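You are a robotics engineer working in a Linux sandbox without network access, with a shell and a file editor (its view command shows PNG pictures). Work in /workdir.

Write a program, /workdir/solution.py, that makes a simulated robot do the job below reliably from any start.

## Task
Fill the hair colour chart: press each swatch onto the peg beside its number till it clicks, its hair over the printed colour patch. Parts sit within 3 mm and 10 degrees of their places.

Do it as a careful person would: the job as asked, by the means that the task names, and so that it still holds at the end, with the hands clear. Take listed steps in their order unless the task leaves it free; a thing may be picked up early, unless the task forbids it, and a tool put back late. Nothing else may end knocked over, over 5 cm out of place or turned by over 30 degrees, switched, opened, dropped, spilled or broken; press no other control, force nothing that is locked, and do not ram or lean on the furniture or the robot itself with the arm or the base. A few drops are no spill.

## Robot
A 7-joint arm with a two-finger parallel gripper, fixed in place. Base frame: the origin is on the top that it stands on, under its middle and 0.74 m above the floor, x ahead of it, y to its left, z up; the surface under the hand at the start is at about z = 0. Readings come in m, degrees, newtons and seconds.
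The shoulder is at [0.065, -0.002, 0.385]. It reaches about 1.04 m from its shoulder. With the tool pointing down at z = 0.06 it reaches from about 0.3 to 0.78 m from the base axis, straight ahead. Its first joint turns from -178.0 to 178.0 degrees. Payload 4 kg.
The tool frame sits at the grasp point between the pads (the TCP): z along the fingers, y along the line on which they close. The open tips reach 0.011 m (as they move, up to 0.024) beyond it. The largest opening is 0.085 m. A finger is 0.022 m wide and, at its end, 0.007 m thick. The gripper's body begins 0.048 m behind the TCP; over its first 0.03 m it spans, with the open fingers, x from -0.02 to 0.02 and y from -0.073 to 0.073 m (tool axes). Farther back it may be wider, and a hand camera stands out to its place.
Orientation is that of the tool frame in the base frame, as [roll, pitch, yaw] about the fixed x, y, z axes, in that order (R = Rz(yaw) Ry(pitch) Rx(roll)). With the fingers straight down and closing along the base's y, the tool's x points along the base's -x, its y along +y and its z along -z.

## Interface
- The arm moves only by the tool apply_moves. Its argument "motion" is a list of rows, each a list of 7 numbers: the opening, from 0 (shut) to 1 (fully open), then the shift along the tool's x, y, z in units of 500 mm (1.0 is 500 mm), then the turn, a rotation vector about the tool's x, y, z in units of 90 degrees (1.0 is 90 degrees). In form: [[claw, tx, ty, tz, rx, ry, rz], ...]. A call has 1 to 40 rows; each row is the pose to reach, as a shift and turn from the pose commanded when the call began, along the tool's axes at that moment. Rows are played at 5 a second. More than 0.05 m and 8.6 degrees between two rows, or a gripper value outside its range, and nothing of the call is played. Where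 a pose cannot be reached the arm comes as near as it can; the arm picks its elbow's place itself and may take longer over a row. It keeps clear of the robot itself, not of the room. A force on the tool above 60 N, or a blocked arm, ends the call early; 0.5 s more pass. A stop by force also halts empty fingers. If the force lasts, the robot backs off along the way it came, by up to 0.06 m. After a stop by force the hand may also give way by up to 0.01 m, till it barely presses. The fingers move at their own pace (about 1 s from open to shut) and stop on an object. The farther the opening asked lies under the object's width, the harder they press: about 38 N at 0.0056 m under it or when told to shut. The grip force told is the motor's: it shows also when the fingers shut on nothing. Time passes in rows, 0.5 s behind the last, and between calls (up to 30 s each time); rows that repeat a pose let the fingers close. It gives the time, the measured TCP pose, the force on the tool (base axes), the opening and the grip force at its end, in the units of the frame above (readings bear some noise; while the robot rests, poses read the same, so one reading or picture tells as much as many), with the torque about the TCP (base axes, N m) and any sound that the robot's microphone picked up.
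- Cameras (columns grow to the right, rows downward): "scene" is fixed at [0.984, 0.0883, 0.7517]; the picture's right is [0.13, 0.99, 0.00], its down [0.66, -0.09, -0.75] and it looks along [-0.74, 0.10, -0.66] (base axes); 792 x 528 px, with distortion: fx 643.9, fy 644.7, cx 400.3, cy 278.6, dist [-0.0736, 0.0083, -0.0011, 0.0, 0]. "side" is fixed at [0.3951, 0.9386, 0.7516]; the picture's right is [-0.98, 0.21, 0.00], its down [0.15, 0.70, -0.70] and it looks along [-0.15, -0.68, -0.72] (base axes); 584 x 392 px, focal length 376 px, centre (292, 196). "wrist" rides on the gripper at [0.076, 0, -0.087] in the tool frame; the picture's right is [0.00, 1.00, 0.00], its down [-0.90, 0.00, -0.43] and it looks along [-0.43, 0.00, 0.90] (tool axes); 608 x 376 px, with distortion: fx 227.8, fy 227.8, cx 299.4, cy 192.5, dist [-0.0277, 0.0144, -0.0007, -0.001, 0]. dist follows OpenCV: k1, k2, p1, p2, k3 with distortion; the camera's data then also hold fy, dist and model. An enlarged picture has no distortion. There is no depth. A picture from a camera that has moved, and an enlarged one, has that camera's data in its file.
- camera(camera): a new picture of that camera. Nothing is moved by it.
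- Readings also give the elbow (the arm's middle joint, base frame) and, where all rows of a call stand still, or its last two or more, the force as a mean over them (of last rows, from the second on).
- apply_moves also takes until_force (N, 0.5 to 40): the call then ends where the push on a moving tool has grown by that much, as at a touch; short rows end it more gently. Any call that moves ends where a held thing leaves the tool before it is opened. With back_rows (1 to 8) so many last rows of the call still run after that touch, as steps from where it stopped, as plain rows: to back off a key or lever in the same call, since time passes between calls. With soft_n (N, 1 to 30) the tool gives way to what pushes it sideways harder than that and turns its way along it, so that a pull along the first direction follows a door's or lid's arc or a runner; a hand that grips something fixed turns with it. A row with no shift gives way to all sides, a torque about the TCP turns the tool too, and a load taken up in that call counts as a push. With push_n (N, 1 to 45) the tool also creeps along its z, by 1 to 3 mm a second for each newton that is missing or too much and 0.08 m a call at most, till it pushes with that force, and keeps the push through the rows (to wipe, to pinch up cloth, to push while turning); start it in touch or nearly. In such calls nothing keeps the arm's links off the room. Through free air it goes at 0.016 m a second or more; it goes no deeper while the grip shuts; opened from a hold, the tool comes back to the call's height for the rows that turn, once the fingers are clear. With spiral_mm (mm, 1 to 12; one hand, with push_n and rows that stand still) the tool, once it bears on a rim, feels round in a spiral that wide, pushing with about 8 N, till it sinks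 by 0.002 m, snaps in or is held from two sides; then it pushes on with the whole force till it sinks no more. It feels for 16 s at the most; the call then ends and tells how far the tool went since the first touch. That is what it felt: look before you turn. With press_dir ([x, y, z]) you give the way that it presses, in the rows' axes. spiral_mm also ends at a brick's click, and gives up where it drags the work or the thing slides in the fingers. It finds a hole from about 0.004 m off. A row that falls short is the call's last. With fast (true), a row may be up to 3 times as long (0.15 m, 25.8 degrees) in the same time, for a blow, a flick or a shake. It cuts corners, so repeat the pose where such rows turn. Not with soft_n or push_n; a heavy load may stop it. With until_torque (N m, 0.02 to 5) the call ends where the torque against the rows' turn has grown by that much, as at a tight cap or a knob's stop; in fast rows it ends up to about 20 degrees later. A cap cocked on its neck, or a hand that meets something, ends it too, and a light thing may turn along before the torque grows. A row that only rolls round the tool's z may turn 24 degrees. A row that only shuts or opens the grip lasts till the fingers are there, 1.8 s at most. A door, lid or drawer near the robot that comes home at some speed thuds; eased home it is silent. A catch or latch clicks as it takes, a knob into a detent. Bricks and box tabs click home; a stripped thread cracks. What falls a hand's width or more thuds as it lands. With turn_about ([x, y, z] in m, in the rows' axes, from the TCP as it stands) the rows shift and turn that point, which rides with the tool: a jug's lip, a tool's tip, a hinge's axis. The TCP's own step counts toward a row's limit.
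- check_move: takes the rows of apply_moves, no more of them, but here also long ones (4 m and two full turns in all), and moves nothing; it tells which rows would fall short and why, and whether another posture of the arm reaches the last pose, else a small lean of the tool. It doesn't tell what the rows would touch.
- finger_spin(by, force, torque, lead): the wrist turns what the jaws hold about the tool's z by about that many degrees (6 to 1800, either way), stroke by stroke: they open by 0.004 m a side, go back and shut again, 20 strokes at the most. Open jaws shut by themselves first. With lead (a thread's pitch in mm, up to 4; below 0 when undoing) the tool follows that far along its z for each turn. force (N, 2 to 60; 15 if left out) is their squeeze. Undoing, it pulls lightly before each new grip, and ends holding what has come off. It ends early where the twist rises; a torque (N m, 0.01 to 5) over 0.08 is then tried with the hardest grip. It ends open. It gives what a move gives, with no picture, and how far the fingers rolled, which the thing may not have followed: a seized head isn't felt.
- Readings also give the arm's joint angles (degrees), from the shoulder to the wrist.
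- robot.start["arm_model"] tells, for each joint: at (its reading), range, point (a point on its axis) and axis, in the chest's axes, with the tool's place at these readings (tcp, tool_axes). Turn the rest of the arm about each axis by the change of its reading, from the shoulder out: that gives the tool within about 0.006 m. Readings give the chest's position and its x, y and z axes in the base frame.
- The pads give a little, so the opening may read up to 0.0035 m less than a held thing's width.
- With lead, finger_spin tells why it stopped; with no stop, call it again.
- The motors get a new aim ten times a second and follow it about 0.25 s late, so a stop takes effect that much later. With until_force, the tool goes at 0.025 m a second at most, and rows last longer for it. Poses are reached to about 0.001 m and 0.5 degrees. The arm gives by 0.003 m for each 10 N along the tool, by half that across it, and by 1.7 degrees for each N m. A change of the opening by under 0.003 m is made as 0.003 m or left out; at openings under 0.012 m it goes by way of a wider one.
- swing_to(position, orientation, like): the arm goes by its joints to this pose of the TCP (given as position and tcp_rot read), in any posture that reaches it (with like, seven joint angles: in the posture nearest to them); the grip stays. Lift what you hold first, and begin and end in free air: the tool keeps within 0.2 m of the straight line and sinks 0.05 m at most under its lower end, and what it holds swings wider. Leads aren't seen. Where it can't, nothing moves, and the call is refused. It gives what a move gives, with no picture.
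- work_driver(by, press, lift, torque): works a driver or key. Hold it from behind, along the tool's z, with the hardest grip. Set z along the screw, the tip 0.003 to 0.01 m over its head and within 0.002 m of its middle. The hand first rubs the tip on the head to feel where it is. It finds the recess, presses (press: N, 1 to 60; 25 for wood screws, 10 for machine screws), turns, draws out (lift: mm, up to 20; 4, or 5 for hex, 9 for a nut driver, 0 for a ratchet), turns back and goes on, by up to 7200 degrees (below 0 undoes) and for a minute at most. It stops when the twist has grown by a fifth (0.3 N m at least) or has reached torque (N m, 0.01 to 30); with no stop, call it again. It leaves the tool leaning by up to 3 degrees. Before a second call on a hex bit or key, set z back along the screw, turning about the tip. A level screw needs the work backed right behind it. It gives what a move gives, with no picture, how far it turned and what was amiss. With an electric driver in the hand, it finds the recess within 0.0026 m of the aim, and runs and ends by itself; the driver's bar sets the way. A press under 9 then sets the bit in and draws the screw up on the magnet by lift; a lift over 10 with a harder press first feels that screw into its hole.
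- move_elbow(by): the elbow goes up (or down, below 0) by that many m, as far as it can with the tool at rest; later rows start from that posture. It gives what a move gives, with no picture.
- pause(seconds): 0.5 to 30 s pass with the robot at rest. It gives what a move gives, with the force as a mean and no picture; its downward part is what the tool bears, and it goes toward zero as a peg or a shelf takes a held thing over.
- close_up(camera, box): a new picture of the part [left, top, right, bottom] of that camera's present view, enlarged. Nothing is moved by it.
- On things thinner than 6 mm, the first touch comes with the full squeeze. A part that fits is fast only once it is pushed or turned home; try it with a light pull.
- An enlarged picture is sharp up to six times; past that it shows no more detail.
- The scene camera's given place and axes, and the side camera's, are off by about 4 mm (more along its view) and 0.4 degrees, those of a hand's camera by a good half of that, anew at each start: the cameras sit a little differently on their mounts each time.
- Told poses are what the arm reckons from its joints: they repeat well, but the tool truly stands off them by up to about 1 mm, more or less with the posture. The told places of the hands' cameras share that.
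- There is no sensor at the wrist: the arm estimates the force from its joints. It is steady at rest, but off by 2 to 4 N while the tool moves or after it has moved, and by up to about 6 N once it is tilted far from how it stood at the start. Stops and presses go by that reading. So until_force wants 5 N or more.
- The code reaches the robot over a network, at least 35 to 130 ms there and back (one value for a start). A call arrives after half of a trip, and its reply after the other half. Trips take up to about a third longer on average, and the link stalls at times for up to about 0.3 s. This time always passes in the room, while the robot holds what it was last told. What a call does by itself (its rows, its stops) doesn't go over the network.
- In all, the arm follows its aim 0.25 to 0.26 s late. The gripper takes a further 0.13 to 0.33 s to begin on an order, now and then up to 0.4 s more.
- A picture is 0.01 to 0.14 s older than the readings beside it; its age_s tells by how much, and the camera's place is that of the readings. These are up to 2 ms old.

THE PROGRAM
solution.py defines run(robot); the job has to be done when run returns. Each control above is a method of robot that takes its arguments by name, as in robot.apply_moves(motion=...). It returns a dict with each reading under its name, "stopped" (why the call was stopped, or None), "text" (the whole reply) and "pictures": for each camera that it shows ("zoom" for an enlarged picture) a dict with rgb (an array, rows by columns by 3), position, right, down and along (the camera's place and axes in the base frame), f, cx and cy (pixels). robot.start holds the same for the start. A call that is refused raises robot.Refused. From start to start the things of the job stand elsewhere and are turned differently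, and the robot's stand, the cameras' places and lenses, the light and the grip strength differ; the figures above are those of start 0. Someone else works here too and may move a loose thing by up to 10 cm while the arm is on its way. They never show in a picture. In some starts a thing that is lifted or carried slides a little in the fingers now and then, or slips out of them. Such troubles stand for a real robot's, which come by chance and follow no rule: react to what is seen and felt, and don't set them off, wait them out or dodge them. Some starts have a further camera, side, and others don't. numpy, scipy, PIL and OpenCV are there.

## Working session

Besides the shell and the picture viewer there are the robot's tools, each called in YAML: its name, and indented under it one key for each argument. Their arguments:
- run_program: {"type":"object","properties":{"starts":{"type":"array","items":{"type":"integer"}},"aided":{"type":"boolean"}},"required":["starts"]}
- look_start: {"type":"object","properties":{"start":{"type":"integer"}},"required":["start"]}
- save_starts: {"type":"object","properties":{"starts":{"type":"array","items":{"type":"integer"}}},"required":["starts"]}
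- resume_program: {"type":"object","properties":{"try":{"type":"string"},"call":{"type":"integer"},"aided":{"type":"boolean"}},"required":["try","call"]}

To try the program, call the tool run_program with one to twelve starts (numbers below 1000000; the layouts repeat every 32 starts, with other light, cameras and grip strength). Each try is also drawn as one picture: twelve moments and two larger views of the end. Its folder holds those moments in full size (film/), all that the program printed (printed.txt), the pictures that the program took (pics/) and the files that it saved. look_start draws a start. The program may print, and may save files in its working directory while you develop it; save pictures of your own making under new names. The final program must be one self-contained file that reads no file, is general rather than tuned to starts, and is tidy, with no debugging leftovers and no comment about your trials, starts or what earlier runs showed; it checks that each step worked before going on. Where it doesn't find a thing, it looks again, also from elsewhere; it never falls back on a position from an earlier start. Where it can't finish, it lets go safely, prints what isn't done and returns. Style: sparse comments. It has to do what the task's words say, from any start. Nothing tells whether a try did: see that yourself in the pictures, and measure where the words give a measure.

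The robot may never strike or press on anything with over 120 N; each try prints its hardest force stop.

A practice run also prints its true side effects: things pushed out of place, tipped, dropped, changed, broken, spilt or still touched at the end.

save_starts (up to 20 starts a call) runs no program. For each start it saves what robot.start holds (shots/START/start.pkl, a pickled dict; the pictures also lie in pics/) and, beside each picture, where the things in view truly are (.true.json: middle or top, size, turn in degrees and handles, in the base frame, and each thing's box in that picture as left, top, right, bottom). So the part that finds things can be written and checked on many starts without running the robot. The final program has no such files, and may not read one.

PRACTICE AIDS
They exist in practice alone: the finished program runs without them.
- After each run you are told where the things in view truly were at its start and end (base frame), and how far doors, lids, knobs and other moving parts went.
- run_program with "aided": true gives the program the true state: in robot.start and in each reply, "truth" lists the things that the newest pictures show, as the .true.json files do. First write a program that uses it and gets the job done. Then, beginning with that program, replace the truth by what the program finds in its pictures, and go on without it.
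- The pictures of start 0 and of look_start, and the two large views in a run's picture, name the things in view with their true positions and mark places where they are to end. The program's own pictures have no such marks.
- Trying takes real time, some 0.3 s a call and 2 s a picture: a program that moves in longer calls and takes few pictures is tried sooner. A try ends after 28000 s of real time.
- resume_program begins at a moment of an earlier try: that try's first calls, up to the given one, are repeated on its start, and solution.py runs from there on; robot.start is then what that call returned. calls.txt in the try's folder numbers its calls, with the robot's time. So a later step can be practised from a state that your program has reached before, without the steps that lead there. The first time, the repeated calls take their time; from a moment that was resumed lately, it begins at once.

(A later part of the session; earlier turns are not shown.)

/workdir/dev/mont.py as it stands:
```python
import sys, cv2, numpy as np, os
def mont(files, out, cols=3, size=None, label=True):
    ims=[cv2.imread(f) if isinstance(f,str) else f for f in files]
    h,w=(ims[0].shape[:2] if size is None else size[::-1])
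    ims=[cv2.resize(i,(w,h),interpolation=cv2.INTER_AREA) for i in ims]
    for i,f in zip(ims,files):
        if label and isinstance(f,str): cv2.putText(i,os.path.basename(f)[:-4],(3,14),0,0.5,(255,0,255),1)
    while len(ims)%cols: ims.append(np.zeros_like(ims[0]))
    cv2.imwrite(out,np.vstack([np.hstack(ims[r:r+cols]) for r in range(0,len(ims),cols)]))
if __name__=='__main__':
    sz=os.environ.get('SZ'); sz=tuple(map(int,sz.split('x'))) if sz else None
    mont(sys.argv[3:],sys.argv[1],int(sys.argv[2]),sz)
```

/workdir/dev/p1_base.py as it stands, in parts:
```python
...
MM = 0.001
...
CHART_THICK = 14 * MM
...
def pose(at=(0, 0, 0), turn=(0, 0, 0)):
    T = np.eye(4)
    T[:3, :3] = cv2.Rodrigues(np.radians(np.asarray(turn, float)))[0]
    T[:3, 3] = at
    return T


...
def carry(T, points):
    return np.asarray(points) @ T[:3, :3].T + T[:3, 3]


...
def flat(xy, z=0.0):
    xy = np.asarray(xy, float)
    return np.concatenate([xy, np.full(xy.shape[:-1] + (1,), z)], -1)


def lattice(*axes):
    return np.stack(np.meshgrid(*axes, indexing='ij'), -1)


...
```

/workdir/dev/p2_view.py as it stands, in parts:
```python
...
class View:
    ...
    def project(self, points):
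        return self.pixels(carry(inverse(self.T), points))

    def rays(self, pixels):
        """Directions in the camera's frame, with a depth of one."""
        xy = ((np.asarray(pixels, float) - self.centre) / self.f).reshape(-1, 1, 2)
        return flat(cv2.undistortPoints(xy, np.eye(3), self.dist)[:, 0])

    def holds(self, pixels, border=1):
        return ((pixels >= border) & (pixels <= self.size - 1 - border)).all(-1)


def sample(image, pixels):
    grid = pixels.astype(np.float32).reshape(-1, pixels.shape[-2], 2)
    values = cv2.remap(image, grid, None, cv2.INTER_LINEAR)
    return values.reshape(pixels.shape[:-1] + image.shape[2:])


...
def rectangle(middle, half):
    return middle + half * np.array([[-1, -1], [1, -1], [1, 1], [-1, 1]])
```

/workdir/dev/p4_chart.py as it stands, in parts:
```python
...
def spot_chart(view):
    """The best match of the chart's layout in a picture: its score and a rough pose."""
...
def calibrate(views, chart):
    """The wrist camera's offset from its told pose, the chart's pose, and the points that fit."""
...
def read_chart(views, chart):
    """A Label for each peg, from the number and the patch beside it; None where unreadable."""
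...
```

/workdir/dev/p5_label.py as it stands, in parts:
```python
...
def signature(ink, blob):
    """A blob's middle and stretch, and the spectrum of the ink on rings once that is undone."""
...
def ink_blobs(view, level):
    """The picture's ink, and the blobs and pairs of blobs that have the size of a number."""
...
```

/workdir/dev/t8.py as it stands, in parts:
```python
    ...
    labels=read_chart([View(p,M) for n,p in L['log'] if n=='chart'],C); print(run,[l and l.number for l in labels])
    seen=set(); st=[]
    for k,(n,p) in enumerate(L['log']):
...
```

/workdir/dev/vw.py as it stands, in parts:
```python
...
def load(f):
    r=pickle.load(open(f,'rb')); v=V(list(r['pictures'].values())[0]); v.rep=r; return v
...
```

View /workdir/v/m.png

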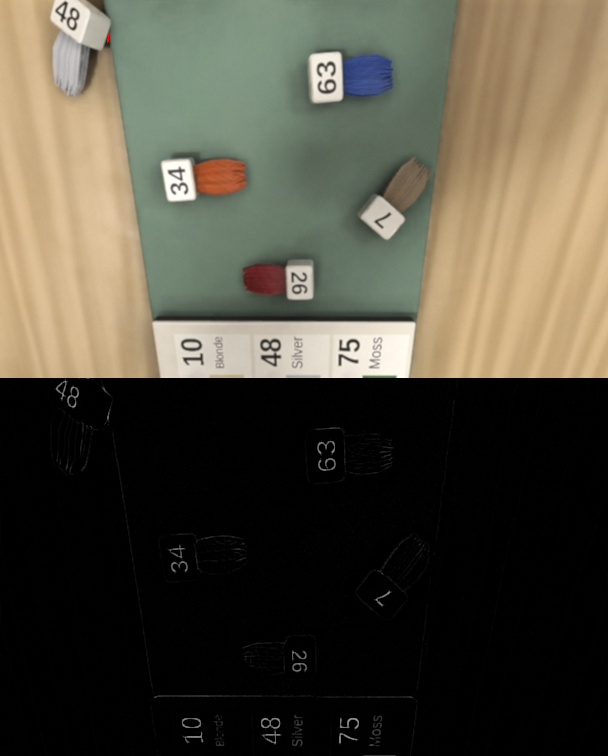

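```bash
cd /workdir/dev; sed -i 's/return flat(cv2.undistortPoints(xy, np.eye(3), self.dist)\[:, 0\])/return flat(cv2.undistortPoints(xy, np.eye(3), self.dist)[:, 0], 1)/' p2_view.py
sed -i 's/^    seen=set(); st=\[\]/    seen=set(); st=[]; labels=[l or Label(n,np.zeros(3)-1) for l,n in zip(labels,NUM)]/' t8.py
python3 t8.py 006_start19 006_start23 006_start4 006_start8 007_start19 007_start4
```

```text
006_start19 ['1', '4', '7', '8', '10', '26', '34', '39', '45', '48', '52', '57', '63', '71', '75']
  0 chart 0.68s 7(0.91 c0.35 203mm 53d)
  2 wide 0.46s 63(0.92 c0.17 3mm 10d) 7(0.89 c0.07 12mm 24d*0.011) 34(0.86 c0.23 11mm 3d)
  3 tile 0.25s 7(0.99 c0.05 6mm 10d*0.001) 63(0.99 c0.17 3mm 4d) 34(0.98 c0.28 2mm 2d*0.000) 26(0.98 c0.36 2mm 2d)
  4 wide 0.20s 10(0.90 c0.07 3mm 10d*0.001)
  5 tile 0.20s 10(0.98 c0.04 8mm 5d) 48(0.97 c0.01 3mm 0d) 75(0.98 c0.13 4mm 0d) 63(0.98 c0.34 2mm 2d)
  6 chart 0.67s 7(0.92 c0.35 210mm 20d*0.001)
  7 chart 0.54s 7(0.88 c0.32 308mm 76d) 45(0.89 c0.37 382mm 12d)
  8 wide 0.61s 71(0.94 c0.06 4mm 1d) 4(0.84 c0.13 17mm 6d)
  9 tile 0.29s 45(0.99 c0.04 1mm 4d) 71(0.99 c0.07 4mm 2d) 57(0.99 c0.12 2mm 0d) 8(0.99 c0.23 11mm 2d*0.000) 4(0.98 c0.18 9mm 2d)
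  10 wide 0.43s 52(0.85 c0.05 9mm 1d) 1(0.85 c0.18 14mm 22d)
  11 tile 0.30s 52(0.99 c0.04 3mm 0d) 45(0.98 c0.04 3mm 1d) 1(0.98 c0.15 4mm 13d) 71(0.98 c0.30 8mm 1d)
  12 near_rose 0.11s 52(0.99 c0.01 1mm 1d*0.000)
  13 near_honey 0.07s 45(0.99 c0.35 1mm 0d)
  14 near_silver 0.11s 48(0.98 c0.02 1mm 1d) 75(0.99 c0.35 1mm 0d)
  missing {'39'}
006_start23 ['1', '4', '7', '8', None, '26', '34', '39', '45', None, '52', '57', '63', '71', None]
  0 chart 0.41s 7(0.90 c0.40 246mm 15d)
  2 wide 0.40s 63(0.96 c0.14 4mm 8d) 48(0.96 c0.28 14mm 2d*0.001) 34(0.95 c0.16 3mm 5d) 26(0.94 c0.33 10mm 6d)
  3 tile 0.25s 63(0.99 c0.11 1mm 4d) 34(0.99 c0.15 3mm 3d) 7(0.97 c0.09 14mm 2d) 48(0.99 c0.28 1mm 1d) 26(0.99 c0.34 2mm 1d)
  4 wide 0.35s 48(0.90 c0.25 17mm 10d) 75(0.91 c0.39 25mm 7d*0.005) 63(0.91 c0.37 14mm 5d)
  5 tile 0.25s 48(0.99 c0.24 11mm 3d) 63(0.99 c0.34 3mm 0d) 75(0.99 c0.43 2mm 1d) 7(0.95 c0.06 6mm 2d) 10(0.98 c0.42 11mm 1d)
  8 wide 0.50s 71(0.96 c0.05 3mm 16d) 45(0.96 c0.09 12mm 5d) 39(0.95 c0.16 3mm 1d*0.001) 8(0.96 c0.29 1mm 1d) 57(0.93 c0.15 4mm 0d) 4(0.91 c0.10 11mm 1d)
  9 tile 0.43s 45(0.99 c0.06 2mm 1d) 71(0.99 c0.06 3mm 5d) 39(0.99 c0.17 5mm 4d) 4(0.98 c0.09 6mm 0d) 57(0.99 c0.15 2mm 1d) 8(0.99 c0.25 5mm 3d)
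  10 wide 0.49s 52(0.94 c0.03 7mm 2d*0.002) 1(0.95 c0.14 3mm 16d*0.002) 45(0.92 c0.03 7mm 1d*0.001) 71(0.90 c0.14 16mm 5d*0.005)
  11 tile 0.14s 45(0.99 c0.01 5mm 0d) 52(0.99 c0.03 2mm 1d) 1(0.99 c0.13 11mm 12d*0.000) 71(0.99 c0.12 1mm 0d)
  12 near_chestnut 0.05s 4(0.99 c0.07 1mm 0d)
  13 near_ash 0.07s 7(0.99 c0.09 2mm 1d) 10(0.98 c0.44 1mm 0d)
  14 near_blonde 0.09s 63(0.99 c0.06 2mm 0d) 10(0.98 c0.45 1mm 1d) 7(0.89 c0.35 2mm 1d)
  missing set()
006_start4 ['1', '4', '7', '8', '10', '26', '34', '39', '45', '48', '52', '57', '63', '71', '75']
  2 wide 0.34s 10(0.97 c0.09 9mm 4d) 63(0.96 c0.26 3mm 12d) 48(0.94 c0.05 9mm 4d*0.001) 7(0.93 c0.03 14mm 31d) 34(0.90 c0.17 9mm 15d) 26(0.91 c0.61 4mm 6d)
  3 tile 0.24s 7(0.99 c0.03 4mm 8d) 48(0.97 c0.04 4mm 2d) 34(0.98 c0.13 6mm 1d) 63(0.98 c0.25 1mm 4d) 26(0.99 c0.66 3mm 1d)
  4 wide 0.24s 10(0.93 c0.05 9mm 5d) 7(0.87 c0.10 2mm 10d) 63(0.89 c0.40 17mm 7d)
  5 tile 0.14s 10(0.98 c0.04 3mm 1d) 48(0.98 c0.04 1mm 1d) 75(0.98 c0.08 6mm 0d*0.001) 63(0.99 c0.39 1mm 1d)
  7 chart 0.32s 7(0.88 c0.39 264mm 14d*0.005)
  8 wide 0.41s 71(0.95 c0.18 1mm 7d*0.000) 4(0.94 c0.22 3mm 2d) 45(0.92 c0.04 2mm 3d) 8(0.93 c0.23 9mm 14d) 39(0.92 c0.18 16mm 5d*0.002) 57(0.92 c0.30 7mm 5d)
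  9 tile 0.27s 45(0.98 c0.05 3mm 0d) 71(0.99 c0.14 1mm 2d*0.000) 4(0.99 c0.22 3mm 2d) 8(0.99 c0.21 14mm 9d) 39(0.99 c0.21 1mm 1d) 57(0.99 c0.28 4mm 1d)
  10 wide 0.28s 1(0.94 c0.10 10mm 32d) 45(0.90 c0.01 14mm 4d*0.002) 71(0.91 c0.30 12mm 2d)
  11 tile 0.15s 1(0.99 c0.08 11mm 13d) 45(0.97 c0.03 4mm 1d) 71(0.99 c0.26 5mm 2d)
  12 near_rose 0.07s 52(0.98 c0.19 1mm 1d)
  missing {'52'}
006_start8 ['1', '4', '7', '8', '10', '26', '34', '39', '45', '48', '52', '57', '63', '71', '75']
  2 wide 0.54s 48(0.96 c0.04 7mm 3d) 75(0.97 c0.15 2mm 1d*0.000) 7(0.96 c0.04 13mm 11d*0.000) 63(0.96 c0.28 1mm 4d*0.000) 34(0.91 c0.38 24mm 7d) 26(0.91 c0.67 17mm 3d*0.001)
  3 tile 0.21s 48(0.99 c0.02 1mm 1d) 7(0.99 c0.05 3mm 6d) 34(0.99 c0.26 2mm 0d*0.000) 63(0.99 c0.24 2mm 4d) 26(0.99 c0.65 3mm 1d)
  4 wide 0.27s 10(0.96 c0.04 4mm 7d) 75(0.93 c0.11 5mm 4d) 7(0.87 c0.03 21mm 6d) 63(0.90 c0.42 4mm 1d) 48(0.86 c0.07 2mm 6d*0.002)
  5 tile 0.14s 48(0.99 c0.03 15mm 3d) 75(0.99 c0.12 1mm 1d) 10(0.98 c0.05 3mm 0d) 63(0.99 c0.39 1mm 0d)
  6 chart 0.37s 7(0.92 c0.37 208mm 28d*0.003)
  8 wide 0.38s 45(0.95 c0.03 10mm 3d) 4(0.95 c0.09 12mm 11d) 71(0.97 c0.33 4mm 13d) 57(0.93 c0.32 6mm 16d*0.004) 39(0.94 c0.45 11mm 26d) 8(0.91 c0.26 7mm 11d)
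  9 tile 0.21s 45(0.99 c0.01 1mm 2d) 4(0.99 c0.08 3mm 3d) 8(0.99 c0.28 9mm 3d) 57(0.99 c0.29 7mm 3d) 71(0.99 c0.31 1mm 1d) 39(0.99 c0.42 2mm 3d)
  10 wide 0.37s 52(0.91 c0.07 20mm 17d*0.003) 45(0.91 c0.11 3mm 3d) 1(0.92 c0.30 11mm 28d) 71(0.92 c0.42 17mm 6d)
  11 tile 0.21s 45(0.99 c0.08 6mm 0d) 52(0.99 c0.10 2mm 3d*0.001) 1(0.99 c0.25 12mm 1d) 71(0.99 c0.40 1mm 2d)
  missing set()
007_start19 ['1', '4', '7', '8', '10', '26', '34', '39', '45', '48', '52', '57', '63', '71', '75']
  0 chart 0.57s 7(0.90 c0.36 215mm 31d*0.005)
  2 chart 0.58s 7(0.92 c0.34 212mm 23d*0.001)
  3 chart 0.37s 45(0.87 c0.37 382mm 13d)
  4 near_honey 0.02s 
  5 near_honey 0.04s 
  6 near_honey 0.07s 
  missing {'4', '63', '1', '57', '39', '45', '7', '52', '75', '8', '26', '48', '71', '10', '34'}
007_start4 ['1', '4', '7', '8', '10', '26', '34', '39', '45', '48', '52', '57', '63', '71', '75']
  3 chart 0.38s 7(0.88 c0.39 264mm 10d*0.002)
  5 obl_cherry 0.08s 26(0.97 c0.50 1mm 0d)
  7 obl_blonde 0.10s 10(0.97 c0.05 1mm 0d)
  9 obl_navy 0.07s 63(0.98 c0.26 1mm 1d)
  11 obl_ash 0.05s 7(0.96 c0.23 1mm 0d*0.004)
  missing {'4', '63', '1', '57', '39', '45', '7', '52', '75', '8', '26', '48', '71', '10', '34'}
```

```bash
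cd /workdir/dev; cat > t9.py <<'E'
exec(''.join(open(f).read() for f in ('p1_base.py','p2_view.py','p4_chart.py','p5_label.py')))
import pickle,time,sys
np.set_printoptions(suppress=True,linewidth=160,precision=3)
run=sys.argv[1]
L=pickle.load(open(f'../runs/{run}/log.pkl','rb')); TR={t['name'].split()[0]:t for t in L['truth']}
vs=[View(p) for n,p in L['log'] if n=='chart']
M,C,h=calibrate(vs,spot_chart(vs[0])[1])
labels=[l for l in read_chart([View(p,M) for n,p in L['log'] if n=='chart'],C) if l]
out=[]
for k in sys.argv[2:]:
    v=View(L['log'][int(k)][1],M)
    ink,blobs=ink_blobs(v,0.023)
    print(len(blobs),v.size,v.f)
    im=v.rgb.copy()
    for b in blobs: im[b[:,0],b[:,1]]=(255,0,0)
    out.append(np.vstack([im[...,::-1],np.dstack([ink*255]*3)])[:750,:608])
    spectra = np.conj([label.spectrum for label in labels])
    for b in blobs:
        m,s,sp=signature(ink,b)
        match=np.fft.irfft((spectra*sp).sum(1))
        k,t=np.unravel_index(match.argmax(),match.shape)
        print(m,labels[k].number,t*3,match.max())
cv2.imwrite('../v/m.png',np.hstack(out).astype(np.uint8))
E
python3 t9.py 007_start19 5 6
```

```text
14 [608 378] [710.8 710.8]
[100.446  37.172] 1 306 0.6379075918158444
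[167.325   5.263] 4 270 0.7838662685621179
[217.461 284.816] 4 270 0.5882517677469336
[217.043 319.473] 1 351 0.6277659500656442
[225.652 336.713] 4 51 0.7094239253766905
[257.238 336.512] 1 183 0.7747762992739674
[323.603  68.476] 7 39 0.8129313170547036
[366.512  97.442] 1 165 0.7343446966621882
[375.602  67.184] 1 255 0.6033380715749427
[217.296 298.475] 1 267 0.4785935466640072
[218.264 321.917] 7 204 0.6561317417537296
[221.187 321.229] 1 351 0.6533432523113141
[238.61  336.631] 1 168 0.7017126099683354
[368.838  89.7  ] 7 51 0.7070438236678382
16 [608 378] [708.7 708.7]
[173.73  220.009] 1 168 0.6233884733660241
[171.814 255.963] 7 81 0.48473487614712163
[190.401 317.382] 7 153 0.7428183721827211
[212.664 366.993] 8 96 0.6216931113632349
[222.528 296.155] 1 66 0.5815947592048896
[312.596  68.465] 4 33 0.629878938310124
[335.237 113.647] 4 309 0.6523431597045781
[334.818  21.327] 1 81 0.6837725350926183
[345.337  19.673] 1 84 0.6307568076011435
[351.605  19.605] 8 90 0.5074879067902768
[371.936  80.991] 4 39 0.7702550076609704
[172.763 238.155] 7 102 0.6488219382170943
[216.42  300.191] 7 285 0.3516166594848013
[336.679  21.034] 1 84 0.7868938354763292
[337.482  21.054] 1 81 0.7431769952365216
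[348.266  19.641] 8 90 0.7408649883421348
```

View /workdir/v/m.png

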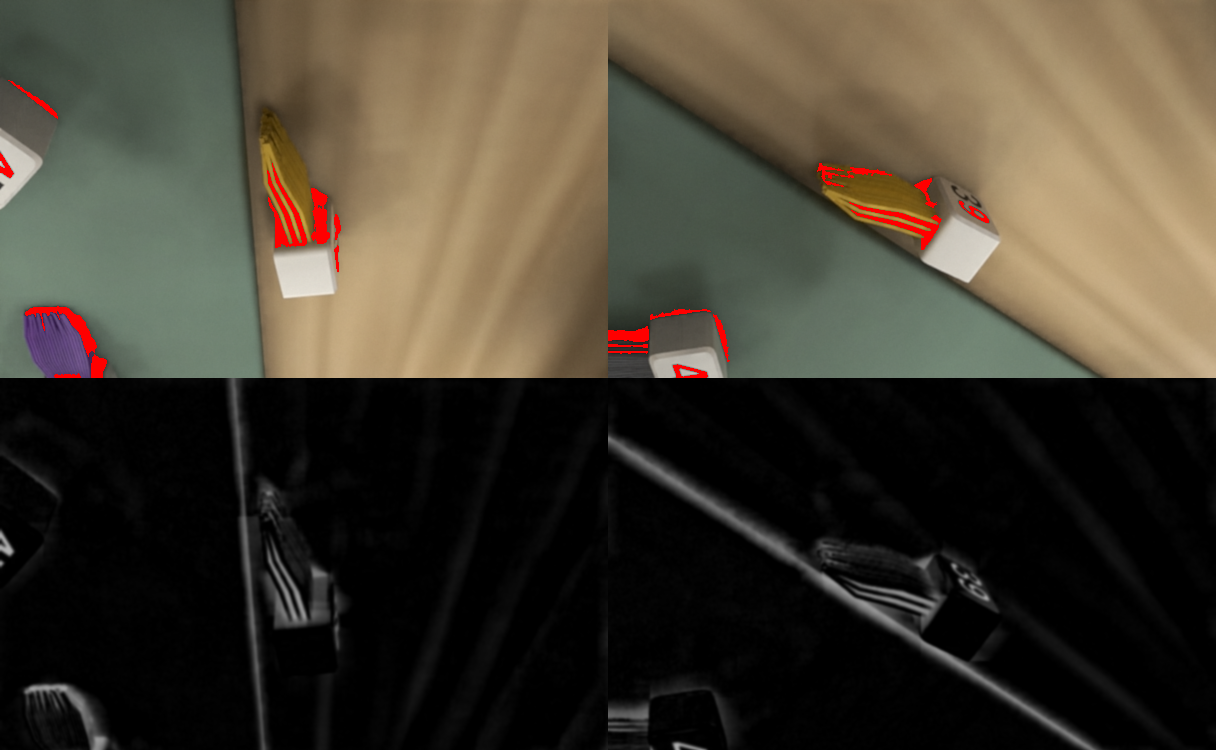

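```bash
cd /workdir; cat dev/lg.py; cat dev/x_data.py; python3 dev/lg.py 2 wide runs/006_start23; ls shots/23 shots/23/pics; cat runs/006_start23/calls.txt | head -20
```

```text
import sys,pickle,cv2,os,re
sys.path.insert(0,'/workdir/dev')
from mont import mont
ims=[]
for d in sys.argv[3:]:
    for k,(n,p) in enumerate(pickle.load(open(f'{d}/log.pkl','rb'))['log']):
        if re.match(sys.argv[2],n):
            i=p['rgb'][:,:,::-1].copy(); cv2.putText(i,f'{k} {n}',(3,14),0,0.5,(255,0,255),1); ims.append(i)
sz=os.environ.get('SZ'); sz=tuple(map(int,sz.split('x'))) if sz else None
mont(ims,'/workdir/v/m.png',int(sys.argv[1]),sz)
import pickle, time
def run(robot):
    arm = Arm(robot); log = []
    print(arm.near, arm.far, arm.hand_length, arm.shoulder)
    def go(T, tag):
        path = arm.route([T]); ok = arm.can_follow(path)
        if not ok: print('CANNOT', tag, robot.check_move(motion=arm.rows(path)[-40:])['text']); return False
        arm.follow(path + path[-1:]); print(tag, arm.state['time'], arm.state['joint angles'], round(arm.twist()), np.round(gap(arm.T, T), 4)); return True
    def snap(tag, *a):
        v = arm.look(*a); log.append((tag, dict(rgb=v.rgb.astype(np.uint8), position=v.told[:3, 3], right=v.told[:3, 0], down=v.told[:3, 1], along=v.told[:3, 2], f=v.f[0], fy=v.f[1], cx=v.centre[0] + .5, cy=v.centre[1] + .5, dist=v.dist))); return v
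    _, C = spot_chart(View(robot.start['pictures']['scene']))
    h0 = turn_of(C)[2]
    def chart(h, pitch, y=0):
        t = carry(C, [0, y, 0])
        if go(arm.vantage(t, h0 + h, 0.25, pitch), f'chart{h}'): snap('chart', t, 0.095)
    def tile(y, h):
        t = carry(C, [0.02, y, 0])
        if go(arm.vantage(t, h0 + h, 0.29), f'tile{y}'): snap('wide'); snap('tile', t, 0.115)
    chart(-10, 0); chart(-90, 22); tile(.25, -90); tile(.40, -90); chart(-180, -20); chart(90, 15); tile(-.25, 90); tile(-.40, 90)
    T = {t['name'].split()[0]: t for t in robot.start['truth'] if 'swatch' in t['name']}
    flatall = max(t['tilt'] for t in T.values()) < 5
    for n, t in sorted(T.items(), key=lambda kv: kv[1]['centre'][1]):
        S = pose(t['centre'], [0, 0, t['yaw'] - 90]) @ pose(turn=[0, 4, 0]) @ pose([-0.0145, 0, 0.008])
        az = np.degrees(np.arctan2(S[1, 3], S[0, 3] - 0.06))
        if flatall:
            P = pose(turn=[0, 0, az + 50]) @ DOWN
            for lean in range(0, 30, 3):
                Q = pose(turn=lean * np.cross(UP, unit(flat(S[:2, 3] - [0.06, 0])))) @ P
                Q[:3, 3] = S[:3, 3] + S[:3, 2] * 0.135 - Q[:3, :3] @ arm.camera[:3, 3]
                if arm.within_reach(Q): break
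            arm.opening = 0.03
            if go(Q, n): snap('top_' + n, S[:3, 3], 0.015)
        elif t['tilt'] > 20:
            P = arm.vantage(S[:3, 3], az + 90, 0.17)
            arm.opening = 0.03
            if go(P, n): snap('near_' + n, S[:3, 3], 0.055)
    if flatall:
        sc = View(robot.start['pictures']['scene'])
        p = np.array([0.45, 0.1, 0.25]); s = unit(p - sc.T[:3, 3]); z = unit(-UP - s * (-UP @ s))
        for tag, w, x in (('gx30', .03, -s), ('gx0', 0, -s), ('gy', 0.03, np.cross(s, z))):
            P = np.eye(4); P[:3, :3] = np.array([x, np.cross(z, x), z]).T; P[:3, 3] = p + z * 0.06
            arm.opening = w
            if go(P, tag):
                arm.grip(w)
                u = sc.project(p); hh = 0.11 * sc.f[0] / np.linalg.norm(p - sc.T[:3, 3])
                pic = robot.close_up(camera='scene', box=[int(v) for v in (*(u - hh), *(u + hh))])['pictures']['zoom']
                log.append((tag, dict(pic, tool=arm.T)))
        for tag, P in (('plate', pose([0.10, 0.18, 0.03], [-25, 0, 0]) @ DOWN), ('pole', pose([-0.06, 0.16, 0.3], [-25, -15, 0]) @ DOWN)):
            print(tag, robot.check_move(motion=arm.rows(arm.route([raised(P, .1), P], 0.1, 20)))['text'])
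    pickle.dump(dict(log=log, truth=robot.start['truth'], told_camera=arm.told_camera), open('log.pkl', 'wb'))
    for k in range(12): print(' ' * 170)
shots/23:
pics
start.pkl

shots/23/pics:
000_scene.json
000_scene.png
000_scene.true.json
000_side.json
000_side.png
000_side.true.json
000_wrist.json
000_wrist.png
000_wrist.true.json
1 0.5 s check_move
2 2.0 s apply_moves
3 2.1 s close_up
4 2.3 s check_move
5 5.3 s apply_moves
6 5.5 s close_up
7 5.7 s check_move
8 7.5 s apply_moves
9 7.7 s camera
10 7.8 s close_up
11 8.0 s check_move
12 9.8 s apply_moves
13 9.9 s camera
14 10.1 s close_up
15 10.3 s check_move
16 14.6 s apply_moves
17 14.8 s close_up
18 14.9 s check_move
19 18.2 s apply_moves
20 18.4 s close_up
```

View /workdir/v/m.png

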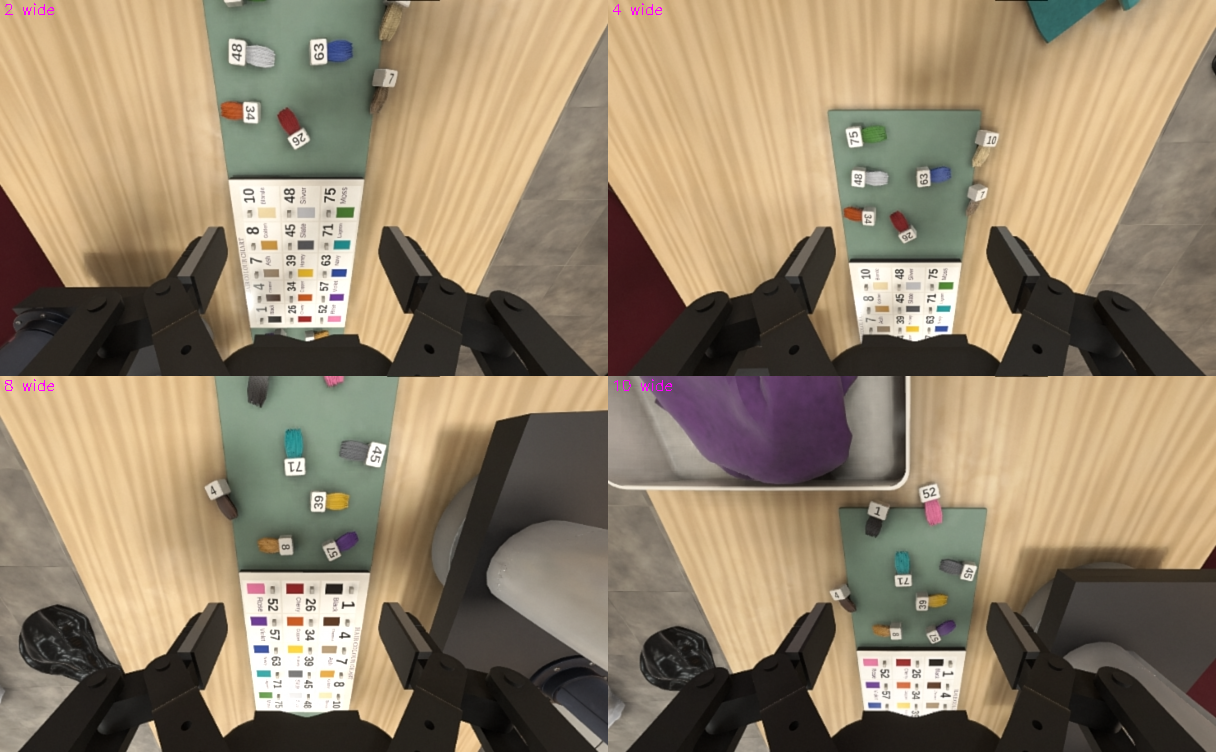

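```bash
cd /workdir; grep -v '^ *$' runs/005_start0/printed.txt | cut -c1-220 | sed -n 1,60p; grep -n -B12 -A3 'heard' runs/005_start0/printed.txt | cut -c1-250 | head -50
```

```text
===== chestnut 0
go [0.3715 0.004  0.096 ] -> [0.3713, 0.0037, 0.0948] [180.0, 0.0, 179.9] F [-2.1, -0.2, -0.2] w 0.0381 0.0 None t 2.9 []
go [0.3715 0.004  0.056 ] -> [0.3712, 0.0038, 0.0556] [179.9, -0.1, -180.0] F [0.0, -0.2, -1.4] w 0.0381 0.0 None t 3.9 []
go [0.3715 0.004  0.056 ] -> [0.3712, 0.0039, 0.0554] [180.0, -0.1, 179.9] F [0.2, -0.3, -1.5] w 0.0381 0.0 None t 4.6 []
go [0.3715 0.004  0.056 ] -> [0.3723, 0.0047, 0.0568] [180.0, 0.0, -180.0] F [-0.7, 0.6, -2.2] w 0.0381 0.1 None t 5.3 []
go [0.3715 0.004  0.036 ] -> [0.3715, 0.0033, 0.0354] [179.9, -0.1, -180.0] F [0.1, 0.1, 0.5] w 0.0381 0.0 None t 6.1 []
go [0.3715 0.004  0.036 ] -> [0.3705, 0.0036, 0.0356] [-180.0, 0.4, 180.0] F [1.2, 0.9, 0.1] w 0.024 38.3 None t 7.7 []
go [0.3715 0.004  0.106 ] -> [0.3711, 0.0039, 0.1062] [-179.9, 0.2, -180.0] F [-0.2, -0.6, -3.3] w 0.024 37.8 None t 8.8 []
go [0.2762 0.1867 0.1105] -> [0.2752, 0.1869, 0.1097] [-179.8, 0.2, 179.9] F [0.6, -1.2, -2.6] w 0.024 37.1 None t 10.3 []
go [0.2762 0.1867 0.0625] -> [0.2753, 0.1855, 0.0616] [-179.9, 0.1, -180.0] F [-1.0, 0.2, -0.6] w 0.024 38.0 None t 11.4 []
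go [0.2762 0.1867 0.0625] -> [0.276, 0.1876, 0.0627] [-179.9, 0.2, -180.0] F [0.0, -0.6, -2.1] w 0.024 37.9 None t 12.2 []
go [0.2762 0.1867 0.0625] -> [0.2764, 0.1867, 0.0628] [-179.9, 0.1, 179.9] F [0.0, -1.4, -2.5] w 0.024 38.0 None t 12.9 []
-- down
go [0.2762 0.1867 0.0615] -> [0.2765, 0.1866, 0.0617] [-179.9, 0.2, -180.0] F [-0.2, -1.2, -0.9] w 0.024 38.0 None t 14.0 []
go [0.2762 0.1867 0.0605] -> [0.2768, 0.1867, 0.0605] [-179.9, 0.1, -180.0] F [0.5, -1.4, -1.3] w 0.024 38.6 None t 14.9 []
go [0.2762 0.1867 0.0595] -> [0.2766, 0.1866, 0.0592] [-179.9, 0.1, -180.0] F [1.8, -0.6, -2.5] w 0.024 37.9 None t 15.9 []
go [0.2762 0.1867 0.0585] -> [0.2764, 0.1867, 0.0583] [-179.9, 0.1, -180.0] F [0.5, -0.1, -2.1] w 0.024 37.7 None t 16.8 []
go [0.2762 0.1867 0.0575] -> [0.2763, 0.1865, 0.0571] [-179.9, 0.1, -180.0] F [0.2, 0.5, -1.6] w 0.024 38.2 None t 17.7 []
go [0.2762 0.1867 0.0565] -> [0.2764, 0.1866, 0.0563] [-179.9, 0.2, -180.0] F [0.4, 1.5, -2.6] w 0.024 37.7 None t 18.7 []
go [0.2762 0.1867 0.0555] -> [0.2764, 0.1866, 0.0551] [-179.9, 0.2, -180.0] F [0.0, 1.8, -1.4] w 0.024 38.0 None t 19.6 []
go [0.2762 0.1867 0.0545] -> [0.2766, 0.1868, 0.0542] [-179.9, 0.2, -180.0] F [0.8, 2.6, -0.8] w 0.024 37.7 None t 20.6 []
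go [0.2762 0.1867 0.0535] -> [0.2766, 0.1867, 0.053] [-179.9, 0.2, -180.0] F [-0.6, 1.6, -1.0] w 0.024 37.9 None t 21.5 []
go [0.2762 0.1867 0.0525] -> [0.2766, 0.1868, 0.0524] [-179.9, 0.2, -180.0] F [-1.4, 0.3, -1.8] w 0.024 37.4 None t 22.4 []
go [0.2762 0.1867 0.0515] -> [0.2766, 0.1868, 0.0514] [-179.9, 0.1, -180.0] F [0.2, 0.2, -3.3] w 0.024 37.3 None t 23.4 []
go [0.2762 0.1867 0.0505] -> [0.2767, 0.1869, 0.051] [-179.9, 0.2, -180.0] F [-0.1, 0.6, -0.3] w 0.024 37.9 None t 24.3 []
go [0.2762 0.1867 0.0495] -> [0.2767, 0.1869, 0.0509] [-179.9, 0.2, -180.0] F [-0.1, 0.4, 0.7] w 0.024 38.5 None t 25.3 []
go [0.2762 0.1867 0.0485] -> [0.2769, 0.1869, 0.0509] [180.0, -0.2, -180.0] F [0.5, 1.0, 4.8] w 0.024 38.2 None t 26.2 []
go [0.2762 0.1867 0.0475] -> [0.2769, 0.1868, 0.0503] [180.0, -0.1, -180.0] F [-0.1, 0.7, 6.0] w 0.024 37.7 None t 27.1 []
go [0.2762 0.1867 0.0465] -> [0.2769, 0.1869, 0.0502] [180.0, -0.1, -180.0] F [-0.4, 0.5, 9.7] w 0.024 37.6 None t 28.1 []
go [0.2762 0.1867 0.0455] -> [0.2769, 0.1869, 0.0502] [180.0, -0.1, -180.0] F [-0.5, 0.3, 12.5] w 0.024 37.6 None t 29.0 []
go [0.2762 0.1867 0.0445] -> [0.2769, 0.187, 0.0501] [180.0, -0.1, -180.0] F [-0.8, 0.0, 15.1] w 0.024 37.9 None t 30.0 []
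go [0.2762 0.1867 0.0435] -> [0.2769, 0.187, 0.0501] [180.0, -0.1, -180.0] F [-1.0, 0.0, 17.8] w 0.024 38.5 None t 30.9 []
go [0.2762 0.1867 0.0425] -> [0.2769, 0.187, 0.05] [180.0, -0.1, -180.0] F [-1.2, -0.4, 20.4] w 0.024 37.1 None t 31.9 []
go [0.2762 0.1867 0.0415] -> [0.2769, 0.187, 0.05] [180.0, -0.1, -180.0] F [-1.1, -0.3, 20.4] w 0.024 37.9 None t 32.8 []
go [0.2762 0.1867 0.0405] -> [0.2768, 0.187, 0.0496] [180.0, 0.0, -180.0] F [-1.3, -0.6, 22.2] w 0.024 37.9 None t 33.7 []
go [0.2762 0.1867 0.0395] -> [0.2765, 0.187, 0.0488] [180.0, 0.1, -180.0] F [-2.6, -0.6, 23.7] w 0.024 37.8 None t 34.7 []
   !! ['heard: snap']
go [0.2762 0.1867 0.0385] -> [0.2765, 0.187, 0.0488] [180.0, 0.1, -180.0] F [-2.4, -0.2, 25.7] w 0.024 37.4 None t 35.6 []
go [0.2762 0.1867 0.0375] -> [0.2765, 0.187, 0.0488] [180.0, 0.0, 179.9] F [-2.6, -0.4, 28.3] w 0.024 37.9 None t 36.6 []
go [0.2762 0.1867 0.0365] -> [0.2765, 0.187, 0.0488] [179.9, 0.0, 179.8] F [-2.6, -0.4, 30.6] w 0.024 37.9 None t 37.5 []
-- up
go [0.2762 0.1867 0.0395] -> [0.2766, 0.1871, 0.0488] [-179.9, -0.1, 179.8] F [-1.7, 0.1, 22.4] w 0.024 37.3 None t 38.5 []
go [0.2762 0.1867 0.0425] -> [0.2766, 0.1871, 0.0488] [-179.7, -0.2, 179.9] F [-0.8, 1.0, 15.1] w 0.024 38.0 None t 39.4 []
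go [0.2762 0.1867 0.0455] -> [0.2767, 0.1871, 0.0488] [-179.7, -0.2, -180.0] F [-0.4, 1.5, 9.2] w 0.024 38.0 None t 40.4 []
go [0.2762 0.1867 0.0485] -> [0.2767, 0.1871, 0.0488] [-179.7, -0.2, -180.0] F [0.0, 2.0, 1.2] w 0.024 37.5 None t 41.3 []
go [0.2762 0.1867 0.0515] -> [0.2767, 0.1871, 0.0489] [-179.7, -0.2, 179.9] F [0.4, 2.5, -7.8] w 0.024 38.2 None t 42.3 []
go [0.2762 0.1867 0.0515] -> [0.2767, 0.1871, 0.0488] [-179.7, -0.2, -180.0] F [-0.4, 1.4, -1.8] w 0.036 0.0 None t 44.2 []
go [0.2762 0.1867 0.1015] -> [0.2767, 0.1867, 0.1019] [179.8, -0.1, 179.9] F [0.6, 0.6, -2.0] w 0.036 0.1 None t 45.2 []
===== ash 0.0008
go [0.3716 0.5153 0.096 ] -> [0.3723, 0.5155, 0.0967] [179.9, 0.0, 175.1] F [0.5, -0.8, -1.9] w 0.0387 0.0 None t 48.1 []
go [0.3716 0.5153 0.056 ] -> [0.3719, 0.5151, 0.0572] [179.9, 0.0, 175.2] F [-1.3, 1.1, -1.8] w 0.0387 0.1 None t 49.0 []
go [0.3716 0.5153 0.056 ] -> [0.3719, 0.5151, 0.0559] [179.9, 0.0, 175.2] F [-0.5, 0.8, 0.3] w 0.0387 0.0 None t 49.8 []
go [0.3716 0.5153 0.056 ] -> [0.3707, 0.5151, 0.0559] [179.9, 0.0, 174.7] F [0.3, 0.6, 1.3] w 0.0387 0.1 None t 50.5 []
go [0.3716 0.5153 0.036 ] -> [0.3714, 0.5153, 0.0361] [-179.8, -0.1, 174.7] F [2.0, 0.2, -2.2] w 0.0387 0.1 None t 52.0 []
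go [0.3716 0.5153 0.036 ] -> [0.3715, 0.5164, 0.0351] [-179.8, -0.1, 174.7] F [2.4, 0.2, -2.0] w 0.024 37.6 None t 53.6 []
go [0.3716 0.5153 0.106 ] -> [0.3712, 0.5155, 0.1057] [-179.8, -0.1, 174.7] F [1.1, -0.6, -3.7] w 0.024 38.1 None t 54.6 []
go [0.2762 0.2475 0.1105] -> [0.2758, 0.2481, 0.1113] [-179.8, 0.0, 179.9] F [-0.7, 1.1, 0.0] w 0.024 38.2 None t 56.5 []
go [0.2762 0.2475 0.0625] -> [0.2758, 0.2476, 0.0627] [-179.6, -0.1, 179.9] F [0.5, 0.3, -2.5] w 0.024 38.2 None t 57.7 []
go [0.2762 0.2475 0.0625] -> [0.277, 0.2478, 0.0628] [179.9, -0.1, 179.9] F [0.9, -1.5, -0.4] w 0.024 37.5 None t 58.4 []
go [0.2762 0.2475 0.0625] -> [0.2759, 0.2479, 0.0627] [179.9, -0.1, 179.9] F [0.8, -1.2, -0.9] w 0.024 37.1 None t 59.2 []
25-go [0.2762 0.1867 0.0505] -> [0.2767, 0.1869, 0.051] [-179.9, 0.2, -180.0] F [-0.1, 0.6, -0.3] w 0.024 37.9 None t 24.3 []
26-go [0.2762 0.1867 0.0495] -> [0.2767, 0.1869, 0.0509] [-179.9, 0.2, -180.0] F [-0.1, 0.4, 0.7] w 0.024 38.5 None t 25.3 []
27-go [0.2762 0.1867 0.0485] -> [0.2769, 0.1869, 0.0509] [180.0, -0.2, -180.0] F [0.5, 1.0, 4.8] w 0.024 38.2 None t 26.2 []
28-go [0.2762 0.1867 0.0475] -> [0.2769, 0.1868, 0.0503] [180.0, -0.1, -180.0] F [-0.1, 0.7, 6.0] w 0.024 37.7 None t 27.1 []
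29-go [0.2762 0.1867 0.0465] -> [0.2769, 0.1869, 0.0502] [180.0, -0.1, -180.0] F [-0.4, 0.5, 9.7] w 0.024 37.6 None t 28.1 []
30-go [0.2762 0.1867 0.0455] -> [0.2769, 0.1869, 0.0502] [180.0, -0.1, -180.0] F [-0.5, 0.3, 12.5] w 0.024 37.6 None t 29.0 []
31-go [0.2762 0.1867 0.0445] -> [0.2769, 0.187, 0.0501] [180.0, -0.1, -180.0] F [-0.8, 0.0, 15.1] w 0.024 37.9 None t 30.0 []
32-go [0.2762 0.1867 0.0435] -> [0.2769, 0.187, 0.0501] [180.0, -0.1, -180.0] F [-1.0, 0.0, 17.8] w 0.024 38.5 None t 30.9 []
33-go [0.2762 0.1867 0.0425] -> [0.2769, 0.187, 0.05] [180.0, -0.1, -180.0] F [-1.2, -0.4, 20.4] w 0.024 37.1 None t 31.9 []
34-go [0.2762 0.1867 0.0415] -> [0.2769, 0.187, 0.05] [180.0, -0.1, -180.0] F [-1.1, -0.3, 20.4] w 0.024 37.9 None t 32.8 []
35-go [0.2762 0.1867 0.0405] -> [0.2768, 0.187, 0.0496] [180.0, 0.0, -180.0] F [-1.3, -0.6, 22.2] w 0.024 37.9 None t 33.7 []
36-go [0.2762 0.1867 0.0395] -> [0.2765, 0.187, 0.0488] [180.0, 0.1, -180.0] F [-2.6, -0.6, 23.7] w 0.024 37.8 None t 34.7 []
37:   !! ['heard: snap']
38-go [0.2762 0.1867 0.0385] -> [0.2765, 0.187, 0.0488] [180.0, 0.1, -180.0] F [-2.4, -0.2, 25.7] w 0.024 37.4 None t 35.6 []
39-go [0.2762 0.1867 0.0375] -> [0.2765, 0.187, 0.0488] [180.0, 0.0, 179.9] F [-2.6, -0.4, 28.3] w 0.024 37.9 None t 36.6 []
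40-go [0.2762 0.1867 0.0365] -> [0.2765, 0.187, 0.0488] [179.9, 0.0, 179.8] F [-2.6, -0.4, 30.6] w 0.024 37.9 None t 37.5 []
```

```bash
cd /workdir; SZ=396x264 python3 dev/mont.py v/m.png 4 $(for s in 2 4 10 11 14 17 18 20 25 28 30 31; do echo shots/$s/pics/000_scene.png; done); python3 -c "
import json
for t in json.load(open('shots/23/pics/000_scene.true.json')) if isinstance(json.load(open('shots/23/pics/000_scene.true.json')),list) else json.load(open('shots/23/pics/000_scene.true.json'))['things']:
    if 'swatch' not in t['name'] or 'black' in t['name']: print(t)"
```

```text
{'name': 'black hair swatch', 'centre': [0.345, -0.175, 0.016], 'size': [0.024, 0.049, 0.016], 'yaw': 160.0, 'tilt': 4, 'foot_top_z': [0.006, 0.025], 'box': [132, 328, 165, 354]}
{'name': 'hair colour chart', 'centre': [0.295, 0.21, 0.019], 'size': [0.32, 0.19, 0.022], 'yaw': 90.0, 'tilt': 0, 'foot_top_z': [0.008, 0.03], 'box': [281, 300, 517, 410]}
```

View /workdir/v/m.png

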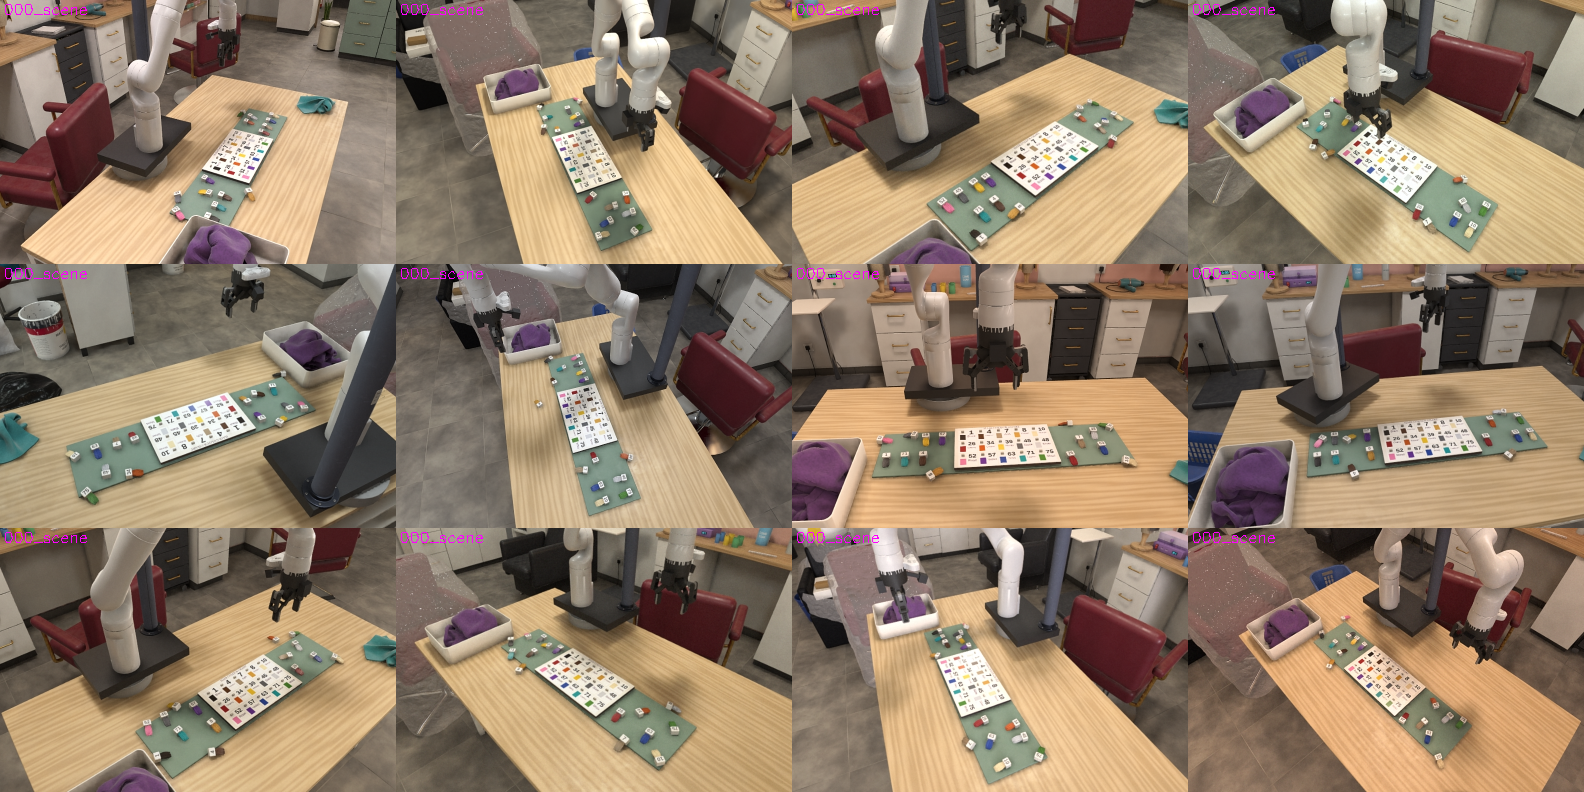

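```bash
cd /workdir/dev; cat > p6_room.py <<'E'
# ---------------------------------------------------------------- the table top

def chroma(rgb):
    logs = np.log(rgb + 4)
    return logs - logs.mean(-1, keepdims=True)


def block(low, high, step):
    """Points all over the faces of a box that is given in mm."""
    points = lattice(*(np.linspace(a, b, int(np.ceil((b - a) / step)) + 1)
                       for a, b in zip(low, high)))
    return points[((points == low) | (points == high)).any(-1)] * MM


def ground_masks(view, site):
    """The pixels that show bare mat and bare table; their colours are taken from round the site."""
    colours = chroma(cv2.GaussianBlur(view.rgb, (0, 0), 0.8))

    def commonest(xs, ys):
        quarter = lattice(np.linspace(*xs, 8), np.linspace(*ys, 16)).reshape(-1, 1, 2)
        spots = (quarter * rectangle(0, MM)).reshape(-1, 2)
        pixels = view.project(carry(site, flat(spots, -CHART_THICK)))
        seen = sample(colours, pixels)[view.holds(pixels) & (sample(view.rgb, pixels).max(1) > 70)]
        close = np.linalg.norm(seen - seen[:, None], axis=2) < 0.05
        return seen[close[close.sum(1).argmax()]].mean(0) if len(seen) > 20 else np.zeros(3)

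    paper = commonest((0, 90), (0, 155))
    return [np.linalg.norm(colours - (paper + 1.2 * (colour - paper)), axis=2)
            < 0.65 * np.linalg.norm(colour - paper)
            for colour in (commonest((0, 70), (180, 340)), commonest((130, 220), (0, 400)))]


E
cat > t10.py <<'E'
exec(''.join(open(f).read() for f in ('p1_base.py','p2_view.py','p4_chart.py','p5_label.py','p6_room.py')))
import pickle,time,sys,json
from mont import mont
np.set_printoptions(suppress=True,linewidth=160,precision=3)
def truth(s):
    j=json.load(open(f'../shots/{s}/pics/000_scene.true.json')); return j if isinstance(j,list) else j['things']
def chart(s):
    t=[t for t in truth(s) if 'chart' in t['name']][0]; return pose([*t['centre'][:2],0.022],[0,0,t['yaw']-90])
def show(v,C):
    m,t=ground_masks(v,C); im=v.rgb.copy(); im[m]=im[m]*0.3+(0,0,170); im[t]=im[t]*0.3+(170,0,0)
    return im[...,::-1].astype(np.uint8)
if __name__=='__main__':
  ims=[]
  if sys.argv[1]=='s':
    for s in sys.argv[2:]:
        st=pickle.load(open(f'../shots/{s}/start.pkl','rb')); ims.append(show(View(st['pictures']['scene']),chart(s)))
  else:
    for s in (4,8,19,23):
        ims+=[show(View(p),chart(s)) for n,p in pickle.load(open(f'../runs/006_start{s}/log.pkl','rb'))['log'] if n=='wide']
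  mont(ims,'../v/m.png',4,(396,256))
E
python3 t10.py w; cp ../v/m.png ../v/m2.png; python3 t10.py s 2 4 10 11 14 17 18 20 25 28 30 31 0 1 3 5
```

```text
Traceback (most recent call last):
  File "/workdir/dev/t10.py", line 16, in <module>
    st=pickle.load(open(f'../shots/{s}/start.pkl','rb')); ims.append(show(View(st['pictures']['scene']),chart(s)))
                                                                                                        ~~~~~^^^
  File "/workdir/dev/t10.py", line 8, in chart
    t=[t for t in truth(s) if 'chart' in t['name']][0]; return pose([*t['centre'][:2],0.022],[0,0,t['yaw']-90])
      ~~~~~~~~~~~~~~~~~~~~~~~~~~~~~~~~~~~~~~~~~~~~~^^^
IndexError: list index out of range
```

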